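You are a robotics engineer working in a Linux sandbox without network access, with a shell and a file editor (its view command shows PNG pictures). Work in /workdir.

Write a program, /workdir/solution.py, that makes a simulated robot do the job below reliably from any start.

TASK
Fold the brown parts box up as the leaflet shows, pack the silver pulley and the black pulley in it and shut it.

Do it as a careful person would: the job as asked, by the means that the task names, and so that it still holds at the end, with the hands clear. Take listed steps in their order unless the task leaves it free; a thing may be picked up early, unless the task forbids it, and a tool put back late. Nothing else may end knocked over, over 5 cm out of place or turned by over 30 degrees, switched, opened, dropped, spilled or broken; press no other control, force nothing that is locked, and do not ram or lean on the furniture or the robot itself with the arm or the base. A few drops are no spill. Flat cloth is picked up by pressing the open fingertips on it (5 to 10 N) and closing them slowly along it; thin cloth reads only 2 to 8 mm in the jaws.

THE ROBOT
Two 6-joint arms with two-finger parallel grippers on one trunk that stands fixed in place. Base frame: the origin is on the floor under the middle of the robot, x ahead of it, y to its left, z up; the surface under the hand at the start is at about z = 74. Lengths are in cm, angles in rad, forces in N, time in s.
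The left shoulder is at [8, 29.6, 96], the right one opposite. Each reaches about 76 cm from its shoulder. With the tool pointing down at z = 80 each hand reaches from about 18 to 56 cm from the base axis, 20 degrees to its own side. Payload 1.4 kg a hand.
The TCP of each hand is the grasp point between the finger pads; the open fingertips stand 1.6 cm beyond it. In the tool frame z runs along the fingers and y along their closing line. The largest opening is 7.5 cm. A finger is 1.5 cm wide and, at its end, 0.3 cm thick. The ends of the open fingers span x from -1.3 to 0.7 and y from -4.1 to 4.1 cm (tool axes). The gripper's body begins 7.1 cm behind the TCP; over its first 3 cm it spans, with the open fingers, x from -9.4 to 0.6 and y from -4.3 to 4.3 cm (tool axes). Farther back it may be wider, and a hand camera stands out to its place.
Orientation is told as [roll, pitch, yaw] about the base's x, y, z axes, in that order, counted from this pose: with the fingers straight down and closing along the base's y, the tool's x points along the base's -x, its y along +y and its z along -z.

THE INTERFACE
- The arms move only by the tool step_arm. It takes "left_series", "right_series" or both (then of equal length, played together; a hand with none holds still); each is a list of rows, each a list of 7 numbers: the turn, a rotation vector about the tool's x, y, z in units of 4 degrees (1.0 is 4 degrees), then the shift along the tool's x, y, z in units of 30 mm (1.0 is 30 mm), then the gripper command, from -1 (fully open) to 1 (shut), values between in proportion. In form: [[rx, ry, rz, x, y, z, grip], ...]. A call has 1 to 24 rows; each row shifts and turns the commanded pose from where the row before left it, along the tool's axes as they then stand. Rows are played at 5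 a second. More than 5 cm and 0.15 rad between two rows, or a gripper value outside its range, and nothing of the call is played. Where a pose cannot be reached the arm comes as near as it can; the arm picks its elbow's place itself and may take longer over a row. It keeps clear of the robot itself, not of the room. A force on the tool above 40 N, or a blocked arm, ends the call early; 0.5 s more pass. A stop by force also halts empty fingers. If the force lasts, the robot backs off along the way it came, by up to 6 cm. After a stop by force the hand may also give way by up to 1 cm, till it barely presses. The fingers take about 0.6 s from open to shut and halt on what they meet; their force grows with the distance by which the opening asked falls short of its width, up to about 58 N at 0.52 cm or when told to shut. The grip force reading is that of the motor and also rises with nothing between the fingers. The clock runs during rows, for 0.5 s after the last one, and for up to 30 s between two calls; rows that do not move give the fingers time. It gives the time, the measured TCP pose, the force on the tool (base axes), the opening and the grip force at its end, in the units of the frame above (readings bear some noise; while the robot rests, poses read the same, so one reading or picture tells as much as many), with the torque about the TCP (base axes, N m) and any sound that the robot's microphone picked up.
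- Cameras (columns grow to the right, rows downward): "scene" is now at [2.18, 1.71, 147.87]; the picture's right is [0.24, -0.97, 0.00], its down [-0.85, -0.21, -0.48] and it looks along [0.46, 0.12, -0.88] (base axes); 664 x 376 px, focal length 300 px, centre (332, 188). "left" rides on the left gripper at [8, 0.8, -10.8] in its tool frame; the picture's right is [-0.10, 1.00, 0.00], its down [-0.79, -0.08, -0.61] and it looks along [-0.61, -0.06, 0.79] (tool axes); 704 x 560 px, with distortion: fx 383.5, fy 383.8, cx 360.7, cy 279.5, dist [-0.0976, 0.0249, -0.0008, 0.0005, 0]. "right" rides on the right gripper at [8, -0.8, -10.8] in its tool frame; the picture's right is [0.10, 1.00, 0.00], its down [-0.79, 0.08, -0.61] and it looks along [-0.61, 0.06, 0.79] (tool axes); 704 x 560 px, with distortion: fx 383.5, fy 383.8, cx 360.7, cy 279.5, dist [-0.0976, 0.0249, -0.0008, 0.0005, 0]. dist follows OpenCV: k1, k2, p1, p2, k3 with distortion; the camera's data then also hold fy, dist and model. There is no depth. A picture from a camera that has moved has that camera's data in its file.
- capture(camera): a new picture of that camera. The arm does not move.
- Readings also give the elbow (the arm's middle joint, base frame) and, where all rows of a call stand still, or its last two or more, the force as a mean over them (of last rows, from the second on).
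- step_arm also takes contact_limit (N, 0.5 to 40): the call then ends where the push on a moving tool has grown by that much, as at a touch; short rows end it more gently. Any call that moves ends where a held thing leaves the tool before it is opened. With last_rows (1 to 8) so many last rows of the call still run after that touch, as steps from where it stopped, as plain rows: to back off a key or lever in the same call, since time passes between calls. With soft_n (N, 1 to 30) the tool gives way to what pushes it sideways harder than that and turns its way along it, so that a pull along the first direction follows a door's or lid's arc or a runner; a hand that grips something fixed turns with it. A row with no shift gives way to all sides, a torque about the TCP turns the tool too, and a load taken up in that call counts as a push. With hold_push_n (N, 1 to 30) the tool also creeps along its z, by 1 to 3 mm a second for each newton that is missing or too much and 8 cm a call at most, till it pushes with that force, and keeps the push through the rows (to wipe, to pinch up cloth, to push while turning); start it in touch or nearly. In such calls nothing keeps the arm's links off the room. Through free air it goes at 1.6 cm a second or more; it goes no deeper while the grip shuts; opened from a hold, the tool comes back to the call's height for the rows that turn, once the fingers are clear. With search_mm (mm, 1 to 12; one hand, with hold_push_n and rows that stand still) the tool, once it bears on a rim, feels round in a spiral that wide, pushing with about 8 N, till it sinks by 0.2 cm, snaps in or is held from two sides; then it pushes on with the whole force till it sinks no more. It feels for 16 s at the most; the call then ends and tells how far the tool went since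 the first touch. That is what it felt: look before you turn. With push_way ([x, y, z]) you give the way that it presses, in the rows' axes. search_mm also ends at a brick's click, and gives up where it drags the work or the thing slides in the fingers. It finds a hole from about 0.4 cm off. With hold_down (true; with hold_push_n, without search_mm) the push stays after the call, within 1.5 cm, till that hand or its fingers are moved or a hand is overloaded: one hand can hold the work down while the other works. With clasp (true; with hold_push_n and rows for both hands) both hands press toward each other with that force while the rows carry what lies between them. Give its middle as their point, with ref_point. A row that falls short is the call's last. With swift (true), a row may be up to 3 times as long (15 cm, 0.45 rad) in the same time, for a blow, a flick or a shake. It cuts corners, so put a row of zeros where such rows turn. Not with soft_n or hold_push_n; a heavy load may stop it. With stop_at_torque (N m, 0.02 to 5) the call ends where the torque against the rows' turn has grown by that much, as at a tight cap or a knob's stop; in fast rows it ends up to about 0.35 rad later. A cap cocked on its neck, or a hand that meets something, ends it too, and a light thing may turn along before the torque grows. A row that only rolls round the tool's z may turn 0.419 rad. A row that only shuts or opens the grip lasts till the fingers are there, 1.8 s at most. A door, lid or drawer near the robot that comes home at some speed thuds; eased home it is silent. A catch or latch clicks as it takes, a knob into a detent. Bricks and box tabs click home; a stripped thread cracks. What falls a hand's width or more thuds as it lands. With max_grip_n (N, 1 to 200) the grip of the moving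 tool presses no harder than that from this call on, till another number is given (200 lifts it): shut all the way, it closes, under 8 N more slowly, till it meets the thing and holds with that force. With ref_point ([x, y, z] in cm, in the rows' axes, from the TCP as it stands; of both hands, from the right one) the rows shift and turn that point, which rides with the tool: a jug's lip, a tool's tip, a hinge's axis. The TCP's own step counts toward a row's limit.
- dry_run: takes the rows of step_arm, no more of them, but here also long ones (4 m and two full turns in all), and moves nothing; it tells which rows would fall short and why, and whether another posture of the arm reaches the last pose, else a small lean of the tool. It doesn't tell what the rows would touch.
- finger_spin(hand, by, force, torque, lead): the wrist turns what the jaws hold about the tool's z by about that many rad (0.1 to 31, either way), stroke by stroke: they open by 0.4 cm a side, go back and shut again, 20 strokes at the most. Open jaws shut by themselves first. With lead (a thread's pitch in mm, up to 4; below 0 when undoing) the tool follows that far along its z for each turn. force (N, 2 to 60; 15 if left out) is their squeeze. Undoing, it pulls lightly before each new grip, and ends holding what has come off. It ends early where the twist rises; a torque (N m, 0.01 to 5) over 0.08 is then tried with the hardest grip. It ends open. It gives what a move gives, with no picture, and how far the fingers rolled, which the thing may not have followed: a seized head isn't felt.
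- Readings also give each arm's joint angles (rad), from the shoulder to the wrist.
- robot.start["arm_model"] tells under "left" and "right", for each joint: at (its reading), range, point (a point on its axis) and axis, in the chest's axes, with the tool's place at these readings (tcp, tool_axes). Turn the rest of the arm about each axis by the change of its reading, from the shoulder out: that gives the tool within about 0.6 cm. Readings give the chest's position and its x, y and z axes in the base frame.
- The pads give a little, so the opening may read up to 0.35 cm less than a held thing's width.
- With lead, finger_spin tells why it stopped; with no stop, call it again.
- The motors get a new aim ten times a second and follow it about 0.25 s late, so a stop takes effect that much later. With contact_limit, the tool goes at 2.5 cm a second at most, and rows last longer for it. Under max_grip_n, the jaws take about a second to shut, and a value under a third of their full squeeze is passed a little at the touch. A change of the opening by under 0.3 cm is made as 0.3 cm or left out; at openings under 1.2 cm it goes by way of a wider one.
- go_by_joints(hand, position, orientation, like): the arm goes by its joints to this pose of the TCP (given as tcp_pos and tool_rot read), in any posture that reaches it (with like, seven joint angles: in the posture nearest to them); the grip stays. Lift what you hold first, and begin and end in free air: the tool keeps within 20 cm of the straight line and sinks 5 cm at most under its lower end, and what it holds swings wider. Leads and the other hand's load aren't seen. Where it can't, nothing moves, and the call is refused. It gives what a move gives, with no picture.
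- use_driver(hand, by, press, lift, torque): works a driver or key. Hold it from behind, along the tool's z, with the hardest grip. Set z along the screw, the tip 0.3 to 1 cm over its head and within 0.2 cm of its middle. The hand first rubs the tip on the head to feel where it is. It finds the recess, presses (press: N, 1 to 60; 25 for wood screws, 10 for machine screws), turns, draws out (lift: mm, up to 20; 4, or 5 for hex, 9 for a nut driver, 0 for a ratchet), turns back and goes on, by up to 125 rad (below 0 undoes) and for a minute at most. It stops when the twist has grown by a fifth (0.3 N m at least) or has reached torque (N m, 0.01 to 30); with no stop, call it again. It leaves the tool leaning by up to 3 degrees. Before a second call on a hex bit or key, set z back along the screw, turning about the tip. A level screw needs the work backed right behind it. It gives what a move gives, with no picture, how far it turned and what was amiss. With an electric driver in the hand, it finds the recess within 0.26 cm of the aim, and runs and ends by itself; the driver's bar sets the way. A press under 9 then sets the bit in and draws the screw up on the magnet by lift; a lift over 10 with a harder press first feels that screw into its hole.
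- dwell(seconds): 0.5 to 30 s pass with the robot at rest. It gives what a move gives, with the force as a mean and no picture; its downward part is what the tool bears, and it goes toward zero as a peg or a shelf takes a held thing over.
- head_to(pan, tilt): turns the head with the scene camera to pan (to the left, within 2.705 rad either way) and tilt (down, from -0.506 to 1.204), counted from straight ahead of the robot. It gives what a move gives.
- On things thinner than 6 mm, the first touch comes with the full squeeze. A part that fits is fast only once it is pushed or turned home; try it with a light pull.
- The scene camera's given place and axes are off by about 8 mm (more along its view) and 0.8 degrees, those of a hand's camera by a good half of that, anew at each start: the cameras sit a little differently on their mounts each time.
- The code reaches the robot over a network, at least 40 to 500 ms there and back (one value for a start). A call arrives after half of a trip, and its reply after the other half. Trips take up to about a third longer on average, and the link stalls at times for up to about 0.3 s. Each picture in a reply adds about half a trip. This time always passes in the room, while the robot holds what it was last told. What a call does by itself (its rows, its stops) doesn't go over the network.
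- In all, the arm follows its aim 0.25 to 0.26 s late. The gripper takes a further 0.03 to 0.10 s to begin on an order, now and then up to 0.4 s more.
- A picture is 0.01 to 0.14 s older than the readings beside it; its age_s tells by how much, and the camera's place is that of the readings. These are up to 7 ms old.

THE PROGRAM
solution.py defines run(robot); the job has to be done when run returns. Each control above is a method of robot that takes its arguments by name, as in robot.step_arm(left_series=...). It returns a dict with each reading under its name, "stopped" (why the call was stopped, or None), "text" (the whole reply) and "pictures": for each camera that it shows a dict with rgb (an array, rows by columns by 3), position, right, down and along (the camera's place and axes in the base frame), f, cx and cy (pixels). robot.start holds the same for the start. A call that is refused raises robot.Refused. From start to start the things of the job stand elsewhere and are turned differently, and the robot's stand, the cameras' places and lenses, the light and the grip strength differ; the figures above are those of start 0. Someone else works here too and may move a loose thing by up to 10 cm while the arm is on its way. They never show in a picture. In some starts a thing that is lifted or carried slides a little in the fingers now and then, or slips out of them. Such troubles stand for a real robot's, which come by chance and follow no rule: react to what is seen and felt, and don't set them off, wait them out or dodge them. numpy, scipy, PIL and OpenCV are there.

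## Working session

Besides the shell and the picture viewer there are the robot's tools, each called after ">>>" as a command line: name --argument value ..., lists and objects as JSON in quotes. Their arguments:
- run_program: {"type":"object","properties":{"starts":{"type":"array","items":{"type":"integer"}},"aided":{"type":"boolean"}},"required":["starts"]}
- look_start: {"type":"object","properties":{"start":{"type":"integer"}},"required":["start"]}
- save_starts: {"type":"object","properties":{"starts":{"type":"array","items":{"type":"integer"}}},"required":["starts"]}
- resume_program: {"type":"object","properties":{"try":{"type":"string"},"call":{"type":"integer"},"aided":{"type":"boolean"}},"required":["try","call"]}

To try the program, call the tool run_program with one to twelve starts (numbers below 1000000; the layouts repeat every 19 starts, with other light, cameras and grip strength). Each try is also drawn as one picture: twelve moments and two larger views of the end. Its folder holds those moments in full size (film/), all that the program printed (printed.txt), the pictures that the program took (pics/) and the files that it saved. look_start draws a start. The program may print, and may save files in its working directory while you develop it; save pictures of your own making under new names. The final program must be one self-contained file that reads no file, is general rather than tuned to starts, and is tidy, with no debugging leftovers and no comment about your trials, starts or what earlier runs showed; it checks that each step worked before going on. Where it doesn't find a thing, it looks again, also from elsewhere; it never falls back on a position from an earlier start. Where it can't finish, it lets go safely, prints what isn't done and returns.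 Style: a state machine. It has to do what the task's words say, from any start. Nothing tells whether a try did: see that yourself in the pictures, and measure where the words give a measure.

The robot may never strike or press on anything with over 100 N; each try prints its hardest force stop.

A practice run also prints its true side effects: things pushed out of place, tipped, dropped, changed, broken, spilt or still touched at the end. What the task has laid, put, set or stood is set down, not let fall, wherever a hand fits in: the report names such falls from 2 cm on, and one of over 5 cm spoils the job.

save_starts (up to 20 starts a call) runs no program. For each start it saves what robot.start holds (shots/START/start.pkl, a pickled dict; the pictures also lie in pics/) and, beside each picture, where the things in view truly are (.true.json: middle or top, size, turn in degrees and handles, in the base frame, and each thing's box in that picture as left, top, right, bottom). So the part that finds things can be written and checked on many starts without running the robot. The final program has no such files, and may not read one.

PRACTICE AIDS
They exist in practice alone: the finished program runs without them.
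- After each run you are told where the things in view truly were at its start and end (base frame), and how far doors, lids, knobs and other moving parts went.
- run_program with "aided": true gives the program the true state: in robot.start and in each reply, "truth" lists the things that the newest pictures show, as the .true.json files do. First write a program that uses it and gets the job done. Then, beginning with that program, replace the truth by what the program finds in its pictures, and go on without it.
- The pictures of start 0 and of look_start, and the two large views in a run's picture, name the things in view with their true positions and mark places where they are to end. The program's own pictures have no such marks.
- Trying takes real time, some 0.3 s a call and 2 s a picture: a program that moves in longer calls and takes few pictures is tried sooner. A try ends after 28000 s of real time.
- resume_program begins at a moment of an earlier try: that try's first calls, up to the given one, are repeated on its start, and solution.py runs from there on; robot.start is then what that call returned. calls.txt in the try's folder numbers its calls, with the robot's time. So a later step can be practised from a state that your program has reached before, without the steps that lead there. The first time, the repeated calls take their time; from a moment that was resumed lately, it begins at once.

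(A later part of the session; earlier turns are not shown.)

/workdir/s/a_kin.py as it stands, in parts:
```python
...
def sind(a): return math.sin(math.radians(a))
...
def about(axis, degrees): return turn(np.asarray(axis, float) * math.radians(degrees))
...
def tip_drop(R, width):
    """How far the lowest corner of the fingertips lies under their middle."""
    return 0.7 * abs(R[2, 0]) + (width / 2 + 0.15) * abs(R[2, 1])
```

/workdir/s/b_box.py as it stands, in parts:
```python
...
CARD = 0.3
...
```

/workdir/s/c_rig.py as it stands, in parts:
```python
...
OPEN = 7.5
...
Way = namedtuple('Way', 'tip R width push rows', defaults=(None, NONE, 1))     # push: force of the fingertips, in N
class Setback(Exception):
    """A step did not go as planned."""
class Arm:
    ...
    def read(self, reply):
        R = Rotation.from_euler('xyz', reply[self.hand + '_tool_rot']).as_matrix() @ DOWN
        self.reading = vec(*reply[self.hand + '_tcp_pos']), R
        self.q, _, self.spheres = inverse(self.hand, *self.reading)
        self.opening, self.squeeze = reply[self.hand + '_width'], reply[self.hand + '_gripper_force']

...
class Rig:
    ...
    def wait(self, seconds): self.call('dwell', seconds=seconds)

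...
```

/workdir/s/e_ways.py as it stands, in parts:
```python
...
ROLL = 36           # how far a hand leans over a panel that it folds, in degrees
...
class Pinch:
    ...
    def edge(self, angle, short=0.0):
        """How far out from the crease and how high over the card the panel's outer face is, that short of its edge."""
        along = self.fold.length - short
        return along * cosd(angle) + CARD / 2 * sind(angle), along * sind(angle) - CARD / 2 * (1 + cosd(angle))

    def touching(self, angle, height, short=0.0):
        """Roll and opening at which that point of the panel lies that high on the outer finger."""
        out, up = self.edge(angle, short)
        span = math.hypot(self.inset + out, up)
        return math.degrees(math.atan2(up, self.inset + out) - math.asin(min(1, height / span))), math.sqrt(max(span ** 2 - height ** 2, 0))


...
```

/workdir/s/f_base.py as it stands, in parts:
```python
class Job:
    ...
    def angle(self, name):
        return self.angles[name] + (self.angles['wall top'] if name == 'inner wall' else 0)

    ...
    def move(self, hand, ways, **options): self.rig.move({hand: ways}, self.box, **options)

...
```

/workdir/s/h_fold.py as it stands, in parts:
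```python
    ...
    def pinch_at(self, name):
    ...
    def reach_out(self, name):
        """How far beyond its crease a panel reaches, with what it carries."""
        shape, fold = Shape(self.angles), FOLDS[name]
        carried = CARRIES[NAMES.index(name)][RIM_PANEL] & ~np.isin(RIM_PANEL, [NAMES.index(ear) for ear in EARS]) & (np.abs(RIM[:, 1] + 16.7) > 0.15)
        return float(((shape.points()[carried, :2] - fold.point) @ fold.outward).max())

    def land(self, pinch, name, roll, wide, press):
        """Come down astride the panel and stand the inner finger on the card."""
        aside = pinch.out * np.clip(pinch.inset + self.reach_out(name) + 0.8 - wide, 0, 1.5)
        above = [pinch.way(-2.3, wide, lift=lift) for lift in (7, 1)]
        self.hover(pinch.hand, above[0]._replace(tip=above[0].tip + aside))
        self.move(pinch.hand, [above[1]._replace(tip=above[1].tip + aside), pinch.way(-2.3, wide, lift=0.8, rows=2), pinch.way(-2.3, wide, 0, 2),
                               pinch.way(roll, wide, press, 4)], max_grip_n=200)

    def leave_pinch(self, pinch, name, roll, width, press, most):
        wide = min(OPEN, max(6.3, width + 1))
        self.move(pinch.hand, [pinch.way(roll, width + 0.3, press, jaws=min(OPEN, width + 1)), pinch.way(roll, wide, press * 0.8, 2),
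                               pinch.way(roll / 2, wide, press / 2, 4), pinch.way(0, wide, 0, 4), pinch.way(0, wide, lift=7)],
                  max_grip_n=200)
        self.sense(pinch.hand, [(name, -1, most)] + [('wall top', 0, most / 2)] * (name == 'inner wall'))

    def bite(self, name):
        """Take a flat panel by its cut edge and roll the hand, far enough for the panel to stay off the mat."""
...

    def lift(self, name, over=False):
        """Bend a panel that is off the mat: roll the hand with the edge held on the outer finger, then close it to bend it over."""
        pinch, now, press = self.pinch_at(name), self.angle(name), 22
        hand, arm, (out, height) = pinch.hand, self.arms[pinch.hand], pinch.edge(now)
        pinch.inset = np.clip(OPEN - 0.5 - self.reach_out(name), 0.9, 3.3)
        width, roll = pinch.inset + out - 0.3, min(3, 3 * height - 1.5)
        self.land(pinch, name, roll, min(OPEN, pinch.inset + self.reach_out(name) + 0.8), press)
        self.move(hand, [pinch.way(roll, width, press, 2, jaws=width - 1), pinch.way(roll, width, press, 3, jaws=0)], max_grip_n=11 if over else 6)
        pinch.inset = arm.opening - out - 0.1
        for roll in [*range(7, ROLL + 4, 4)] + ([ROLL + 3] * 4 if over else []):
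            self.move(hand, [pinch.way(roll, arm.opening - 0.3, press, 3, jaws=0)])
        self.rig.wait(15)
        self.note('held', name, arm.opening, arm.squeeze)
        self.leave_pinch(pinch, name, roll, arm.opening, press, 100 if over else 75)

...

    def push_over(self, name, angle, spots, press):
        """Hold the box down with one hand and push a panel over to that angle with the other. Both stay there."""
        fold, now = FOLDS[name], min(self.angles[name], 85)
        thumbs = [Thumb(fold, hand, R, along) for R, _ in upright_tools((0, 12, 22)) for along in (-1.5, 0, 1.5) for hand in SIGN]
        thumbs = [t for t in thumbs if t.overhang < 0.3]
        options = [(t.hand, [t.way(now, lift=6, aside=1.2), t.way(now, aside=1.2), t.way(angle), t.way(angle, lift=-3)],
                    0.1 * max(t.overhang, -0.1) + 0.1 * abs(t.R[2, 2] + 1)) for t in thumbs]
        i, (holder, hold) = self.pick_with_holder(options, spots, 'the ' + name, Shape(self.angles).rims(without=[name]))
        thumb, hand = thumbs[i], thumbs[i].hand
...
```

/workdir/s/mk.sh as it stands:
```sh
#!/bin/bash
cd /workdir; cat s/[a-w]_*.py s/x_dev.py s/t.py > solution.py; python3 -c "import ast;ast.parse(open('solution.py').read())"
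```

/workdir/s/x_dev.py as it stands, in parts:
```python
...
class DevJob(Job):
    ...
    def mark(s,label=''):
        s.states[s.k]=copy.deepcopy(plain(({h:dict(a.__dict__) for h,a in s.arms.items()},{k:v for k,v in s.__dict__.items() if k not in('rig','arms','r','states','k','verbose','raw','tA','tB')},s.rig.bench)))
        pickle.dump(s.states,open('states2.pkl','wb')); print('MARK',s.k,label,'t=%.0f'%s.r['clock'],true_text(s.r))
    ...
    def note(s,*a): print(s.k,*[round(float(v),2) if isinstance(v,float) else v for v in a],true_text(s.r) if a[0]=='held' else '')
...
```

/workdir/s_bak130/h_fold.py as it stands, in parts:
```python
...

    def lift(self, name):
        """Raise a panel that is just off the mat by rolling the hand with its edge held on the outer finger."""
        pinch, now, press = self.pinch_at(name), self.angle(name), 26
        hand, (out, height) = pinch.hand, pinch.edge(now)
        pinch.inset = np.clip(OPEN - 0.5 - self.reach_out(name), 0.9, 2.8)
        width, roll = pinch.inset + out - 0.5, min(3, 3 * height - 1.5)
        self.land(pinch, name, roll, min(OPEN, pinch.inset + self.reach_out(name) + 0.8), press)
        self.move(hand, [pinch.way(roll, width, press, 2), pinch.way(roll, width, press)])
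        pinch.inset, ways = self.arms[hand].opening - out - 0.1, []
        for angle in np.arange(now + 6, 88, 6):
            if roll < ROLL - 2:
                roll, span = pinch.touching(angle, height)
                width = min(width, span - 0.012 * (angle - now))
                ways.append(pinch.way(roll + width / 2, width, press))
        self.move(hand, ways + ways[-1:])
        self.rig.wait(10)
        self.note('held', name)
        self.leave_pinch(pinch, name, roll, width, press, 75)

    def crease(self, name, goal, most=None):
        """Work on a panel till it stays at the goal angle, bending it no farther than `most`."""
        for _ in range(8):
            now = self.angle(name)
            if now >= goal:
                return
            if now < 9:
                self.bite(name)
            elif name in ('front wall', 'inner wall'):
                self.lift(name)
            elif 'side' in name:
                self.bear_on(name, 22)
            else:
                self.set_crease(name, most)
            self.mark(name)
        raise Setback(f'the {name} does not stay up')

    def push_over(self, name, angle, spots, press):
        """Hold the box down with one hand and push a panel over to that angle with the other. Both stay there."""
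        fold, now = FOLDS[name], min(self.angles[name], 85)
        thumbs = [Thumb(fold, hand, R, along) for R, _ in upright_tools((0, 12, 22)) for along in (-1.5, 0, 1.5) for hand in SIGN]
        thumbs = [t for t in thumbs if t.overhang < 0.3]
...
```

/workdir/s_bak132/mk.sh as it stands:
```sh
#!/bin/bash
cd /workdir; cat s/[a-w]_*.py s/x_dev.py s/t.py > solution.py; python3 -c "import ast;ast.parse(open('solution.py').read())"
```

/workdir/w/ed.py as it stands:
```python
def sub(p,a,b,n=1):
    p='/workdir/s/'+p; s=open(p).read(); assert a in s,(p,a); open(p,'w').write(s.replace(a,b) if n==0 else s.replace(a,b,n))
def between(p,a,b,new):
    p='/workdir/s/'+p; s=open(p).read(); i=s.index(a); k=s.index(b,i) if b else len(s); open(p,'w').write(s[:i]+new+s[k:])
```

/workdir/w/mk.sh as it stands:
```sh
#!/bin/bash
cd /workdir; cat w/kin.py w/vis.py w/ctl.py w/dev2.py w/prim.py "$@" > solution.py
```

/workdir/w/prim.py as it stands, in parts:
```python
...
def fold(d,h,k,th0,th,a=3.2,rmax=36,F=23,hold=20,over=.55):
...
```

>>> resume_program --try "139_start7" --call 442 --aided true

```text
start 7: the program crashed; ended at 1151 s after 21 calls; force stops 0; side effects: pk box is still touched; pk box roll is still touched; pk box inner is still touched; pk box lid is still touched; picture: runs/140_start7/film.png
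truly, at the start (base frame, cm): brown parts box middle [42.1, 16.7, 74.1], turned 5.0 degrees; silver pulley middle [63.1, -7.9, 75.3], turned -171.0 degrees; brown parts box inside top [42.1, 16.8, 74.3], turned 5.0 degrees; black pulley middle [42.4, -9.2, 75.3], turned -85.0 degrees; brown parts box left back ear middle [30.3, 25.7, 74.1], turned to 0.0 degrees (shut 90.0, open 0.0); brown parts box left side middle [31.1, 15.7, 74.1], turned to 0.0 degrees (shut 90.0, open 0.0); brown parts box back wall middle [41.3, 26.8, 74.1], turned to -0.0 degrees (shut 90.0, open 0.0); brown parts box left lid wing middle [30.3, 35.7, 74.1], turned to 0.0 degrees (shut 90.0, open 0.0); brown parts box lid middle [40.5, 36.3, 74.1], turned to 0.0 degrees (shut 90.0, open 0.0); brown parts box left front ear middle [32.0, 5.5, 74.1], turned to 0.0 degrees (shut 90.0, open 0.0); brown parts box front wall middle [43.0, 6.6, 74.1], turned to -0.0 degrees (shut 90.0, open 0.0); brown parts box right back ear middle [52.3, 27.6, 74.1], turned to 0.0 degrees (shut 90.0, open 0.0); brown parts box wall top middle [43.2, 4.3, 74.1], turned to 0.0 degrees (shut 90.0, open 0.0); brown parts box right side middle [53.2, 17.6, 74.1], turned to 0.0 degrees (shut 90.0, open 0.0); brown parts box inner wall middle [43.4, 2.1, 74.1], turned to 0.0 degrees (shut 90.0, open 0.0); brown parts box right lid wing middle [50.6, 37.4, 74.1], turned to 0.0 degrees (shut 90.0, open 0.0)
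truly, at the end (base frame, cm): brown parts box middle [42.7, 11.2, 74.1], turned 5.0 degrees; brown parts box inside top [42.7, 11.4, 74.3], turned 5.0 degrees; black pulley middle [36.5, -24.9, 75.3], turned -84.0 degrees; brown parts box back wall middle [41.8, 21.3, 74.1], turned to -0.0 degrees (shut 90.0, open 0.0); brown parts box left front ear middle [36.0, 3.5, 76.6], turned to 106.2 degrees (shut 90.0, open 0.0); brown parts box inner wall middle [43.2, 5.4, 78.4], turned to 85.3 degrees (shut 90.0, open 0.0); brown parts box wall top middle [43.4, 3.4, 78.4], turned to 10.3 degrees (shut 90.0, open 0.0); brown parts box front wall middle [43.4, 3.2, 76.1], turned to 93.6 degrees (shut 90.0, open 0.0); brown parts box left back ear middle [34.6, 18.5, 76.5], turned to 86.3 degrees (shut 90.0, open 0.0); brown parts box right back ear middle [49.4, 19.5, 76.6], turned to 93.7 degrees (shut 90.0, open 0.0); brown parts box left side middle [33.1, 10.4, 76.1], turned to 76.8 degrees (shut 90.0, open 0.0); brown parts box lid middle [40.9, 30.9, 74.1], turned to 0.0 degrees (shut 90.0, open 0.0); brown parts box left lid wing middle [30.8, 30.2, 74.2], turned to 0.1 degrees (shut 90.0, open 0.0); brown parts box right lid wing middle [51.1, 32.0, 74.2], turned to 0.1 degrees (shut 90.0, open 0.0); brown parts box right side middle [52.3, 12.1, 76.1], turned to 76.4 degrees (shut 90.0, open 0.0); brown parts box lid flap middle [40.1, 40.0, 74.2], turned to 0.1 degrees (shut 90.0, open 0.0)
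truly, parts that move: brown parts box left back ear turns from 90 (shut) to 0 (open) degrees: 0 at the start, 0 to 86.6 on the way, 86.3 at the end; brown parts box left side turns from 90 (shut) to 0 (open) degrees: 0 at the start, 0 to 77.6 on the way, 76.8 at the end; brown parts box back wall turns from 90 (shut) to 0 (open) degrees: -0 at the start, -0 to 1.5 on the way, -0 at the end; brown parts box left lid wing turns from 90 (shut) to 0 (open) degrees: 0 at the start, 0 to 0.1 on the way, 0.1 at the end; brown parts box lid turns from 90 (shut) to 0 (open) degrees: 0 at the start, -0.1 to 0 on the way, 0 at the end; brown parts box left front ear turns from 90 (shut) to 0 (open) degrees: 0 at the start, 0 to 108.2 on the way, 106.2 at the end; brown parts box front wall turns from 90 (shut) to 0 (open) degrees: -0 at the start, -0 to 94 on the way, 93.6 at the end; brown parts box right back ear turns from 90 (shut) to 0 (open) degrees: 0 at the start, 0 to 94 on the way, 93.7 at the end
Traceback (most recent call last):
  File "solution.py", line 1859, in run
    j.lock(); j.mark('locked')
    ~~~~~~^^
  File "solution.py", line 1532, in lock
    raise Setback('the hem does not go over the ears')
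<run_path>.Setback: the hem does not go over the ears
```

```bash
cd /workdir && W=190 w/lg 140
```

```text
== /workdir/runs/140_start7
442 clamp right -5 [-0.87  0.   -0.5 ] [ 0.  11.   0.3] [-1.  0.  0.] [ 7.   -7.6   8.32] [-0.   -0.47 -0.88] 
  444 l to [-0.  11.   5.3] err [ 0.21 -0.02  0.39] [-0.2 -0.4  0.2] w7.5/7.5 g0.1 F [ 0. -0.  1.] LS=78 RS=70 FW=29 IW=85 B(42.9,11.0,74.2,6.0,0)
  445 l to [-0.  11.   0.3] err [ 0.02  0.1  -0.45] [ 0.2 -0.3  0.2] w7.5/7.5 g0.0 F [ 2. -1. 21.] LS=78 RS=70 FW=29 IW=85 B(42.9,11.0,74.1,6.0,0)
  see 448 right [-0.4  -1.02 -0.06] 237/0.50 544/0.56 BAD LBE 92 true 86 BAD LFE 91 true 86
  449 r to [ -5.   -12.74   5.16] err [-0.09 -0.21  0.16] [ 0.  -0.3 -0.2] w7.5/7.5 g0.1 F [-1. -2.  1.] LS=78 RS=70 LFE=86 RFE=89 FW=29 WT=9 IW=85 B(42.9,11.0,74.1,6.0,0)
  450 r to [ -5.   -11.59   4.19] err [-0.04 -0.06 -0.03] [-0.1 -0.1 -0.1] w7.5/7.5 g0.1 F [-0.  0.  1.] LS=78 RS=70 LFE=86 RFE=89 FW=29 WT=9 IW=85 B(42.9,11.0,74.1,6.0,0)
  451 r to [-5.   -8.67  4.27] err [0.07 0.06 0.11] [ 0.1 -0.5 -0.1] w7.5/7.5 g0.1 F [ 0. -1. -0.] LS=78 RS=70 LFE=86 RFE=89 FW=29 WT=9 IW=85 B(42.9,11.0,74.1,6.0,0)
  452 r to [-5.   -7.11  4.12] err [0.41 0.4  0.53] [ 1.3 -0.9 -0.2] w7.5/7.5 g1.1 F [-3. -4. -2.] LS=78 RS=70 LFE=86 RFE=89 FW=51 WT=9 IW=85 B(42.9,11.0,74.2,6.0,0)
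  453 r to [-5.   -6.19  3.75] err [0.43 0.23 0.59] [ 2.3 -1.5 -0.2] w7.5/7.5 g1.0 F [-1. -4.  1.] LS=78 RS=70 LFE=86 RFE=89 FW=60 WT=9 IW=85 B(42.9,11.0,74.4,6.0,2)
  454 r to [-5.   -5.38  3.17] err [0.44 0.11 0.1 ] [ 2.  -1.8 -0.5] w7.5/7.5 g1.7 F [-2. -6.  1.] LS=78 RS=70 LFE=86 RFE=89 FW=72 WT=9 IW=85 B(42.9,11.0,74.2,6.0,0)
  455 r to [-5.   -4.73  2.81] err [0.42 0.03 0.06] [ 1.9 -2.7 -0.3] w7.5/7.5 g2.0 F [-2. -8.  2.] LS=78 RS=70 LFE=87 RFE=94 FW=82 WT=9 IW=82 B(42.9,11.0,74.1,6.0,0)
  456 r to [-5.   -4.12  2.81] err [ 0.37 -0.19  0.08] [ 1.6 -2.8 -0.4] w7.5/7.5 g1.7 F [ 0. -5.  2.] LS=78 RS=70 LFE=89 RFE=101 FW=87 WT=8 IW=80 B(42.9,11.0,74.1,6.0,0)
  457 r to [-5.   -5.28  5.81] err [-0.04 -0.07 -0.04] [-0.2 -2.9 -0.4] w7.5/7.5 g1.9 F [ 1. -5. -0.] LS=78 RS=70 LFE=89 RFE=99 FW=87 WT=8 IW=80 B(42.7,11.1,74.3,5.0,1)
  458 r to [-5.   -7.3   4.34] err [-0.33  0.35  0.34] [ 0.6 -3.  -0.1] w4.0/3.9 g0.7 F [ 1. -3.  0.] LS=78 RS=72 LFE=88 RFE=90 FW=86 WT=7 IW=78 B(42.7,11.2,74.3,5.0,1)
MARK 458 upright t=1144 LS=78 RS=72 LFE=88 RFE=90 FW=86 WT=7 IW=78 B(42.7,11.2,74.3,5.0,1)
  459 r to [-5.   -7.    3.56] err [-0.3   0.7   0.61] [ 4.3 -1.5  0.6] w3.2/3.2 g3.7 F [ -5. -10.   8.] LS=77 RS=73 LFE=108 RFE=102 FW=94 WT=9 IW=80 B(42.7,11.2,74.1,5.0,0)
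  460 r to [-5.   -7.05  3.21] err [-0.3   0.89  1.1 ] [ 4.5 -0.8  1.3] w2.8/2.7 g6.0 F [-5. -9. 10.] LS=77 RS=74 LFE=108 RFE=103 FW=94 WT=10 IW=80 B(42.7,11.2,74.1,5.0,0)
  461 r to [-5.   -7.2   2.91] err [-0.22  1.12  1.58] [ 4.3 -0.7  1.6] w2.6/2.3 g12.5 F [ -8. -11.  15.] LS=77 RS=75 LFE=108 RFE=104 FW=94 WT=10 IW=83 B(42.7,11.2,74.1,5.0,0)
  462 r to [-5.   -7.45  2.52] err [-0.13  1.36  2.  ] [ 3.9 -0.4  1.5] w2.5/1.7 g10.0 F [-6. -7. 19.] LS=77 RS=76 LFE=106 RFE=104 FW=94 WT=10 IW=85 B(42.7,11.2,74.1,5.0,0)
  463 r to [-5.   -7.77  2.23] err [-0.1   1.62  2.25] [ 3.8 -0.4  1.6] w2.5/1.1 g9.8 F [-7. -7. 18.] LS=77 RS=76 LFE=106 RFE=104 FW=94 WT=10 IW=85 B(42.7,11.2,74.1,5.0,0)
    j.lock(); j.mark('locked')
    ~~~~~~^^
  File "solution.py", line 1532, in lock
    raise Setback('the hem does not go over the ears')
<run_path>.Setback: the hem does not go over the ears
```

```bash
cd /workdir && cat > /tmp/e.py <<'E'
exec(open('/workdir/w/ed.py').read())
between('h_fold.py',"    def lift(self, name, over=False):","    def push_over(",'''    def lift(self, name):
        """Raise a panel that is just off the mat by rolling the hand with its edge held on the outer finger."""
        pinch, now, press = self.pinch_at(name), self.angle(name), 22
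        hand, arm, (out, height) = pinch.hand, self.arms[pinch.hand], pinch.edge(now)
        pinch.inset = np.clip(OPEN - 0.5 - self.reach_out(name), 0.9, 3.3)
        width, roll = pinch.inset + out - 0.3, min(3, 3 * height - 1.5)
        self.land(pinch, name, roll, min(OPEN, pinch.inset + self.reach_out(name) + 0.8), press)
        self.move(hand, [pinch.way(roll, width, press, 2, jaws=width - 1), pinch.way(roll, width, press, 3, jaws=0)], max_grip_n=6)
        pinch.inset = arm.opening - out - 0.1
        for roll in range(7, ROLL + 4, 4):
            if arm.opening < pinch.inset + 0.6:
                break
            self.move(hand, [pinch.way(roll, arm.opening - 0.3, press, 3, jaws=0)])
        self.rig.wait(12)
        self.note('held', name, arm.opening, arm.squeeze)
        self.leave_pinch(pinch, name, roll, arm.opening, press, 85)

    def bend_over(self, name, angle):
        """Bend a panel that stands well up over to that angle and bear on it there, so that the crease sets."""
        pinch, now, press = self.pinch_at(name), min(self.angle(name), 88), 24
        hand, arm, (out, height) = pinch.hand, self.arms[pinch.hand], pinch.edge(now)
        pinch.inset = min(5.3, 6.8 - out)
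        short = max(0.9, pinch.fold.length - CARD - pinch.inset * sind(ROLL))
        self.land(pinch, name, 3, min(OPEN, pinch.inset + max(out, 0.3) + 1), press)

        def way(at, rows=2):
            roll, width = pinch.touching(at, 0, short) if at > 120 else pinch.touching(at, np.interp(at, (min(now + 30, 90), 120), (height - 0.4, short)))
            way = pinch.way(min(roll, ROLL), width, press, rows)
            return way._replace(push=way.push - pinch.out * np.interp(at, (120, 140), (0, 4))), min(roll, ROLL)
        for stage in np.array_split(np.linspace(now + 5, angle, int((angle - now) / 5)), int((angle - now) / 17)):
            self.move(hand, [way(at)[0] for at in stage])
        self.rig.wait(15)
        self.note('held', name, arm.opening, arm.squeeze)
        self.leave_pinch(pinch, name, way(angle)[1], arm.width, press, 0.72 * angle)

    def crease(self, name, goal, most=None):
        """Work on a panel till it stays at the goal angle, bending it no farther than `most`."""
        for _ in range(8):
            now = self.angle(name)
            if now >= goal:
                return
            if now < 9:
                self.bite(name)
            elif now < 33 or not most:
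                self.lift(name)
            else:
                self.bend_over(name, most)
            self.mark(name)
        raise Setback(f'the {name} does not stay up')

''')
E
python3 /tmp/e.py && cat > s/t.py <<'E'
def run(robot):
    j=DevJob(robot,'135_start7',237); j.verbose=True
    j.bend_over('left side',155); j.mark('L')
    j.bend_over('right side',155); j.mark('R')
E
sh s/mk.sh && echo ok
```

```text
ok
```

>>> resume_program --try "135_start7" --call 237 --aided true

```text
start 7: the program ran to its end; ended at 627 s after 26 calls; force stops 0; side effects: none; picture: runs/141_start7/film.png
truly, at the start (base frame, cm): brown parts box middle [42.1, 16.7, 74.1], turned 5.0 degrees; silver pulley middle [63.1, -7.9, 75.3], turned -171.0 degrees; brown parts box inside top [42.1, 16.8, 74.3], turned 5.0 degrees; black pulley middle [42.4, -9.2, 75.3], turned -85.0 degrees; brown parts box left back ear middle [30.3, 25.7, 74.1], turned to 0.0 degrees (shut 90.0, open 0.0); brown parts box left side middle [31.1, 15.7, 74.1], turned to 0.0 degrees (shut 90.0, open 0.0); brown parts box back wall middle [41.3, 26.8, 74.1], turned to -0.0 degrees (shut 90.0, open 0.0); brown parts box left lid wing middle [30.3, 35.7, 74.1], turned to 0.0 degrees (shut 90.0, open 0.0); brown parts box lid middle [40.5, 36.3, 74.1], turned to 0.0 degrees (shut 90.0, open 0.0); brown parts box left front ear middle [32.0, 5.5, 74.1], turned to 0.0 degrees (shut 90.0, open 0.0); brown parts box front wall middle [43.0, 6.6, 74.1], turned to -0.0 degrees (shut 90.0, open 0.0); brown parts box right back ear middle [52.3, 27.6, 74.1], turned to 0.0 degrees (shut 90.0, open 0.0); brown parts box wall top middle [43.2, 4.3, 74.1], turned to 0.0 degrees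 (shut 90.0, open 0.0); brown parts box right side middle [53.2, 17.6, 74.1], turned to 0.0 degrees (shut 90.0, open 0.0); brown parts box inner wall middle [43.4, 2.1, 74.1], turned to 0.0 degrees (shut 90.0, open 0.0); brown parts box right lid wing middle [50.6, 37.4, 74.1], turned to 0.0 degrees (shut 90.0, open 0.0)
truly, at the end (base frame, cm): brown parts box middle [44.1, 10.6, 74.2], turned 12.0 degrees; silver pulley middle [48.7, -24.8, 75.3], turned 176.0 degrees; brown parts box inside top [44.1, 10.8, 74.3], turned 12.0 degrees; black pulley middle [36.5, -24.9, 75.3], turned -84.0 degrees; brown parts box right side middle [53.2, 12.5, 76.1], turned to 87.3 degrees (shut 90.0, open 0.0); brown parts box right back ear middle [51.6, 22.4, 76.1], turned to -12.4 degrees (shut 90.0, open 0.0); brown parts box back wall middle [42.1, 20.5, 74.2], turned to 0.0 degrees (shut 90.0, open 0.0); brown parts box right front ear middle [55.8, 2.6, 76.1], turned to -12.4 degrees (shut 90.0, open 0.0); brown parts box front wall middle [46.2, 0.7, 74.2], turned to 0.2 degrees (shut 90.0, open 0.0); brown parts box right lid wing middle [50.0, 32.3, 74.2], turned to 0.1 degrees (shut 90.0, open 0.0); brown parts box left side middle [34.9, 8.7, 76.1], turned to 81.7 degrees (shut 90.0, open 0.0); brown parts box left back ear middle [32.9, 18.5, 76.1], turned to -0.4 degrees (shut 90.0, open 0.0); brown parts box lid middle [40.1, 29.9, 74.2], turned to -0.0 degrees (shut 90.0, open 0.0); brown parts box wall top middle [46.7, -1.5, 74.2], turned to -0.0 degrees (shut 90.0, open 0.0); brown parts box inner wall middle [47.1, -3.7, 74.2], turned to -0.0 degrees (shut 90.0, open 0.0); brown parts box left front ear middle [37.0, -1.3, 76.1], turned to -0.4 degrees (shut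 90.0, open 0.0)
truly, parts that move: brown parts box left back ear turns from 90 (shut) to 0 (open) degrees: 0 at the start, -6.4 to 0 on the way, -0.4 at the end; brown parts box left side turns from 90 (shut) to 0 (open) degrees: 0 at the start, 0 to 137.3 on the way, 81.7 at the end; brown parts box back wall turns from 90 (shut) to 0 (open) degrees: -0 at the start, -0 to 0.1 on the way, 0 at the end; brown parts box left lid wing turns from 90 (shut) to 0 (open) degrees: 0 at the start, 0 to 0.1 on the way, 0.1 at the end; brown parts box lid turns from 90 (shut) to 0 (open) degrees: 0 at the start, 0 to 0 on the way, -0 at the end; brown parts box left front ear turns from 90 (shut) to 0 (open) degrees: 0 at the start, -6.4 to 0.1 on the way, -0.4 at the end; brown parts box front wall turns from 90 (shut) to 0 (open) degrees: -0 at the start, -0 to 0.4 on the way, 0.2 at the end; brown parts box right back ear turns from 90 (shut) to 0 (open) degrees: 0 at the start, -27.9 to 0 on the way, -12.4 at the end
```

```bash
cd /workdir && W=190 w/lg 141
```

```text
== /workdir/runs/141_start7
237 pinch left side left [-9.15  2.    0.3 ] -12.0 
  see 240 left [-0.33 -1.06 -0.09] 342/0.50 383/0.67
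  241 l to [-9.3   2.    0.64] err [-0.13  0.21 -0.35] [ 1.3 -1.3 -0.7] w7.5/7.5 g0.1 F [-3. -1. 22.] LS=36 RS=78 RFE=-7 B(44.0,10.5,74.1,11.0,0)
  242 l to [-8.62  2.    1.15] err [-0.17  0.3  -0.35] [ 1.7 -1.3 -1.2] w6.3/6.4 g4.5 F [-3. -1. 22.] LS=55 RS=78 RFE=-7 B(44.0,10.5,74.1,11.0,0)
  243 l to [-8.09  2.    1.49] err [-0.21  0.28 -0.36] [ 2.1 -1.1 -1.3] w5.5/5.6 g0.0 F [-4.  0. 22.] LS=75 RS=78 RFE=-7 B(44.0,10.5,74.1,11.0,0)
  244 l to [-7.47  2.    1.62] err [-0.27  0.24 -0.22] [ 1.6 -0.4 -0.8] w4.5/4.6 g0.0 F [-3.  0. 16.] LS=96 RS=78 RFE=-7 B(44.0,10.5,74.1,11.0,0)
  245 l to [-6.89  2.    1.44] err [-0.5   0.2  -0.08] [ 1.3  0.4 -0.5] w3.6/3.5 g0.0 F [-3. -0. 14.] LS=110 RS=78 RFE=-7 B(44.0,10.5,74.1,11.0,0)
  246 l to [-6.44  2.    1.12] err [-0.5   0.2  -0.07] [ 1.2  0.9 -0.4] w2.3/2.4 g1.9 F [-5.  1. 10.] LS=128 RS=78 RFE=-7 B(44.1,10.5,74.1,11.0,0)
  247 l to [-6.21  2.    0.92] err [-0.58  0.19  0.04] [ 1.1  1.4 -0.2] w1.9/1.8 g4.4 F [-0. -1. 11.] LS=136 RS=78 LFE=-2 RFE=-7 LBE=-2 B(44.1,10.6,74.1,12.0,0)
248 held left side 1.88 4.3 LS=137 RS=78 LFE=-6 RFE=-7 LBE=-6 B(44.1,10.6,74.1,12.0,0)
  see 251 left [-0.44 -1.16 -0.09] 303/0.47 303/0.77 LS=82
MARK 251 L t=588 LS=82 RS=78 RFE=-7 B(44.2,10.6,74.2,12.0,0)
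251 pinch right side left [9.15 4.   0.3 ] -12.0 
  see 254 left [-0.22 -0.93 -0.18] 383/0.53 394/0.64 BAD RBE -0 true -7
  255 l to [7.46 4.   0.63] err [-0.57  0.04 -0.61] [-0.5  1.9  0.3] w7.2/7.2 g0.1 F [ 3. -0. 21.] LS=82 RS=78 RFE=-7 RBE=-7 B(44.2,10.6,74.1,12.0,0)
  256 l to [6.53 4.   1.06] err [-0.76  0.11 -0.61] [-0.9  2.6  0.3] w5.5/5.6 g0.0 F [ 3. -0. 23.] LS=82 RS=96 RFE=-7 RBE=-7 B(44.2,10.6,74.1,12.0,0)
  257 l to [5.79 4.   1.69] err [-0.45 -0.07 -0.21] [-0.   1.6 -0.2] w4.8/4.8 g0.1 F [ 4. -2. 16.] LS=82 RS=117 RFE=-7 RBE=-7 B(44.2,10.6,74.1,12.0,0)
  258 l to [5.32 4.   1.38] err [-0.34 -0.09 -0.14] [ 0.1  0.4 -0.5] w3.6/3.6 g0.0 F [ 1. -0. 12.] LS=82 RS=135 RFE=-7 RBE=-7 B(44.2,10.6,74.1,12.0,0)
  259 l to [5.1  4.   1.06] err [-0.19  0.13 -0.03] [ 1.  -0.4 -0.7] w3.1/2.9 g3.4 F [-0. -1. 15.] LS=82 RS=144 RFE=-17 RBE=-17 B(44.2,10.6,74.1,12.0,0)
260 held right side 3.07 3.6 LS=82 RS=146 RFE=-28 RBE=-28 B(44.2,10.6,74.1,12.0,0)
  see 263 left [-0.15 -1.   -0.09] 313/0.57 395/0.65 RS=89 BAD RBE -0 true -12
MARK 263 R t=626 LS=82 RS=87 RFE=-12 RBE=-12 B(44.1,10.6,74.2,12.0,0)
```

```bash
cd /workdir && cat > /tmp/e.py <<'E'
exec(open('/workdir/w/ed.py').read())
sub('e_ways.py',"    def touching(self, angle, height, short=0.0):",'''    def bearing(self, angle, short, roll, width, push, rows):
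        """The outer fingertip alone on the panel, that short of its edge."""
        Q, (out, up) = about(self.axis, roll), self.edge(angle, short)
        return Way(self.point + self.out * out + Z * up + Q @ (Z * tip_drop(self.R, 0) - self.out * width / 2), Q @ self.R, width, push, rows)

    def touching(self, angle, height, short=0.0):''')
between('h_fold.py',"        def way(at, rows=2):\n            roll, width = pinch.touching","    def crease(self",'''        for stage in np.array_split(np.linspace(now + 5, min(angle, 140), 15), 4):
            steps = [pinch.touching(at, np.interp(at, (min(now + 30, 90), 120), (height - 0.4, short))) if at < 120 else pinch.touching(at, 0, short) for at in stage]
            self.move(hand, [pinch.way(min(roll, ROLL), width, press, 2) for roll, width in steps])
        roll, width = min(steps[-1][0], ROLL), steps[-1][1]
        if angle > 140:
            self.move(hand, [pinch.bearing(140 + share * (angle - 140), short, roll * (1 - 0.8 * share), width + 0.5 * share, -force * (Z + 0.2 * pinch.out), 3)
                             for share in (0.2, 0.4, 0.6, 0.8, 1, 1)])
        self.rig.wait(15)
        self.note('held', name, arm.opening, arm.squeeze)
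        self.move(hand, [pinch.way(roll, width + 0.3, press, 10)])
        self.leave_pinch(pinch, name, roll, width, press, 0.72 * angle)

''')
sub('h_fold.py',"def bend_over(self, name, angle):","def bend_over(self, name, angle, force=24):")
sub('h_fold.py',"max(out, 0.3) + 1), press)\n\n","max(out, 0.3) + 1), press)\n")
E
python3 /tmp/e.py && sh s/mk.sh && echo ok
```

```text
ok
```

>>> resume_program --try "135_start7" --call 237 --aided true

```text
start 7: the program ran to its end; ended at 634 s after 28 calls; force stops 0; side effects: none; picture: runs/142_start7/film.png
truly, at the start (base frame, cm): brown parts box middle [42.1, 16.7, 74.1], turned 5.0 degrees; silver pulley middle [63.1, -7.9, 75.3], turned -171.0 degrees; brown parts box inside top [42.1, 16.8, 74.3], turned 5.0 degrees; black pulley middle [42.4, -9.2, 75.3], turned -85.0 degrees; brown parts box left back ear middle [30.3, 25.7, 74.1], turned to 0.0 degrees (shut 90.0, open 0.0); brown parts box left side middle [31.1, 15.7, 74.1], turned to 0.0 degrees (shut 90.0, open 0.0); brown parts box back wall middle [41.3, 26.8, 74.1], turned to -0.0 degrees (shut 90.0, open 0.0); brown parts box left lid wing middle [30.3, 35.7, 74.1], turned to 0.0 degrees (shut 90.0, open 0.0); brown parts box lid middle [40.5, 36.3, 74.1], turned to 0.0 degrees (shut 90.0, open 0.0); brown parts box left front ear middle [32.0, 5.5, 74.1], turned to 0.0 degrees (shut 90.0, open 0.0); brown parts box front wall middle [43.0, 6.6, 74.1], turned to -0.0 degrees (shut 90.0, open 0.0); brown parts box right back ear middle [52.3, 27.6, 74.1], turned to 0.0 degrees (shut 90.0, open 0.0); brown parts box wall top middle [43.2, 4.3, 74.1], turned to 0.0 degrees (shut 90.0, open 0.0); brown parts box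 right side middle [53.2, 17.6, 74.1], turned to 0.0 degrees (shut 90.0, open 0.0); brown parts box inner wall middle [43.4, 2.1, 74.1], turned to 0.0 degrees (shut 90.0, open 0.0); brown parts box right lid wing middle [50.6, 37.4, 74.1], turned to 0.0 degrees (shut 90.0, open 0.0)
truly, at the end (base frame, cm): brown parts box middle [44.2, 10.6, 74.2], turned 11.0 degrees; silver pulley middle [48.7, -24.8, 75.3], turned 176.0 degrees; brown parts box inside top [44.2, 10.8, 74.3], turned 11.0 degrees; black pulley middle [36.5, -24.9, 75.3], turned -84.0 degrees; brown parts box right side middle [53.1, 12.4, 76.1], turned to 92.6 degrees (shut 90.0, open 0.0); brown parts box right back ear middle [52.3, 22.2, 76.1], turned to -30.9 degrees (shut 90.0, open 0.0); brown parts box back wall middle [42.2, 20.6, 74.2], turned to -0.0 degrees (shut 90.0, open 0.0); brown parts box right front ear middle [56.3, 3.0, 76.1], turned to -30.9 degrees (shut 90.0, open 0.0); brown parts box right lid wing middle [50.2, 32.2, 74.2], turned to 0.1 degrees (shut 90.0, open 0.0); brown parts box front wall middle [46.2, 0.7, 74.2], turned to 0.4 degrees (shut 90.0, open 0.0); brown parts box left side middle [34.5, 8.7, 76.0], turned to 68.0 degrees (shut 90.0, open 0.0); brown parts box lid middle [40.3, 30.0, 74.2], turned to 0.0 degrees (shut 90.0, open 0.0); brown parts box left back ear middle [32.6, 18.5, 75.9], turned to 0.0 degrees (shut 90.0, open 0.0); brown parts box wall top middle [46.7, -1.5, 74.2], turned to -0.0 degrees (shut 90.0, open 0.0); brown parts box inner wall middle [47.1, -3.7, 74.2], turned to -0.0 degrees (shut 90.0, open 0.0); brown parts box left front ear middle [36.6, -1.4, 75.9], turned to 0.1 degrees (shut 90.0, open 0.0)
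truly, parts that move: brown parts box left back ear turns from 90 (shut) to 0 (open) degrees: 0 at the start, 0 to 0 on the way, 0 at the end; brown parts box left side turns from 90 (shut) to 0 (open) degrees: 0 at the start, 0 to 127.9 on the way, 68 at the end; brown parts box back wall turns from 90 (shut) to 0 (open) degrees: -0 at the start, -0 to -0 on the way, -0 at the end; brown parts box left lid wing turns from 90 (shut) to 0 (open) degrees: 0 at the start, 0 to 0.1 on the way, 0.1 at the end; brown parts box lid turns from 90 (shut) to 0 (open) degrees: 0 at the start, 0 to 0 on the way, 0 at the end; brown parts box left front ear turns from 90 (shut) to 0 (open) degrees: 0 at the start, 0 to 0.1 on the way, 0.1 at the end; brown parts box front wall turns from 90 (shut) to 0 (open) degrees: -0 at the start, -0 to 0.4 on the way, 0.4 at the end; brown parts box right back ear turns from 90 (shut) to 0 (open) degrees: 0 at the start, -58.4 to 0 on the way, -30.9 at the end
```

```bash
cd /workdir && W=190 w/lg 142
```

```text
== /workdir/runs/142_start7
237 pinch left side left [-9.15  2.    0.3 ] -12.0 
  see 240 left [-0.36 -1.07 -0.09] 339/0.51 383/0.67
  241 l to [-9.3   2.    0.64] err [-0.16  0.28 -0.38] [ 1.5 -1.3 -0.6] w7.5/7.5 g0.1 F [-3. -1. 23.] LS=36 RS=78 RFE=-7 B(44.0,10.5,74.1,11.0,0)
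  242 l to [-8.49  2.    1.26] err [-0.21  0.35 -0.34] [ 1.9 -1.2 -1.2] w6.2/6.2 g0.0 F [-2. -3. 22.] LS=58 RS=78 RFE=-7 B(44.0,10.5,74.1,11.0,0)
  243 l to [-7.7  2.   1.6] err [-0.39  0.31 -0.23] [ 1.7 -0.4 -0.9] w5.1/5.0 g0.0 F [-3.  0. 18.] LS=84 RS=78 RFE=-7 B(44.0,10.5,74.1,11.0,0)
  244 l to [-6.89  2.    1.45] err [-0.62  0.29 -0.14] [ 1.8  0.7 -1. ] w3.5/3.5 g0.0 F [-4.  1. 14.] LS=110 RS=78 RFE=-7 B(44.0,10.5,74.1,11.0,0)
  245 l to [-6.44  2.    1.12] err [-0.75  0.26 -0.19] [ 1.4  1.3 -0.5] w2.1/2.4 g0.0 F [-5.  1. 13.] LS=128 RS=78 RFE=-7 B(44.0,10.5,74.1,11.0,0)
  246 l to [-5.58  2.    1.27] err [-1.85  0.35 -0.76] [0.4 4.3 0.1] w2.7/2.9 g1.8 F [-5. -2. 21.] LS=103 RS=78 RFE=-7 B(44.2,10.6,74.1,11.0,0)
247 held left side 2.74 1.6 LS=103 RS=78 RFE=-7 B(44.3,10.6,74.1,11.0,0)
  248 l to [-6.56  2.    1.21] err [-0.55  0.33 -0.15] [ 1.5  0.2 -0.7] w2.6/2.7 g0.0 F [-4.  2. 13.] LS=120 RS=78 RFE=-7 B(44.3,10.6,74.1,11.0,0)
  see 251 left [-0.58 -1.18 -0.08] 324/0.47 307/0.81 LS=70
MARK 251 L t=590 LS=68 RS=78 RFE=-7 B(44.3,10.6,74.2,11.0,0)
251 pinch right side left [9.15 4.   0.3 ] -12.0 
  see 254 left [-0.18 -0.97 -0.14] 386/0.46 387/0.66 BAD RBE -0 true -7
  255 l to [7.46 4.   0.63] err [-0.57  0.23 -0.63] [-0.1  2.2  0.1] w7.2/7.2 g0.0 F [ 5. -3. 22.] LS=68 RS=78 RFE=-7 RBE=-7 B(44.3,10.6,74.1,11.0,0)
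  256 l to [6.61 4.   0.93] err [-0.6   0.27 -0.59] [-0.3  2.3  0.1] w5.8/5.7 g0.0 F [ 3. -1. 22.] LS=68 RS=89 RFE=-7 RBE=-7 B(44.3,10.6,74.1,11.0,0)
  257 l to [6.11 4.   1.5 ] err [-0.65  0.24 -0.52] [0.3 2.4 0.1] w5.1/5.1 g0.1 F [ 2. -1. 19.] LS=68 RS=109 RFE=-7 RBE=-7 B(44.3,10.6,74.1,11.0,0)
  258 l to [5.55 4.   1.59] err [-0.29  0.12 -0.17] [ 0.3  1.4 -0.1] w4.4/4.3 g0.0 F [-0. -0. 17.] LS=68 RS=122 RFE=-7 RBE=-7 B(44.3,10.6,74.1,11.0,0)
  259 l to [5.31 4.   1.38] err [-0.17  0.29 -0.16] [ 0.4  0.4 -0. ] w3.7/3.6 g0.1 F [-1.  1. 15.] LS=68 RS=132 RFE=-7 RBE=-7 B(44.3,10.6,74.1,11.0,0)
  260 l to [4.41 4.   1.48] err [-0.29  0.33 -0.74] [ 2.  -0.4 -0.9] w4.2/4.1 g3.2 F [ 2. -1. 20.] LS=68 RS=146 RFE=-21 RBE=-21 B(44.2,10.6,74.1,11.0,0)
261 held right side 4.16 3.0 LS=68 RS=157 RFE=-58 RBE=-58 B(44.1,10.6,74.1,11.0,0)
  262 l to [5.44 4.   1.46] err [-1.44  0.29 -0.34] [ 1.2  3.8 -0.4] w3.8/3.9 g0.0 F [-3. -1. 20.] LS=68 RS=146 RFE=-34 RBE=-34 B(44.1,10.6,74.1,11.0,0)
  see 265 left [-0.01 -0.88 -0.02] 320/0.51 397/0.58 RS=96 BAD RS 96 true 93 BAD RBE -0 true -31 BAD RFE -6 true -31
MARK 265 R t=634 LS=68 RS=93 RFE=-31 RBE=-31 B(44.2,10.6,74.2,11.0,0)
```

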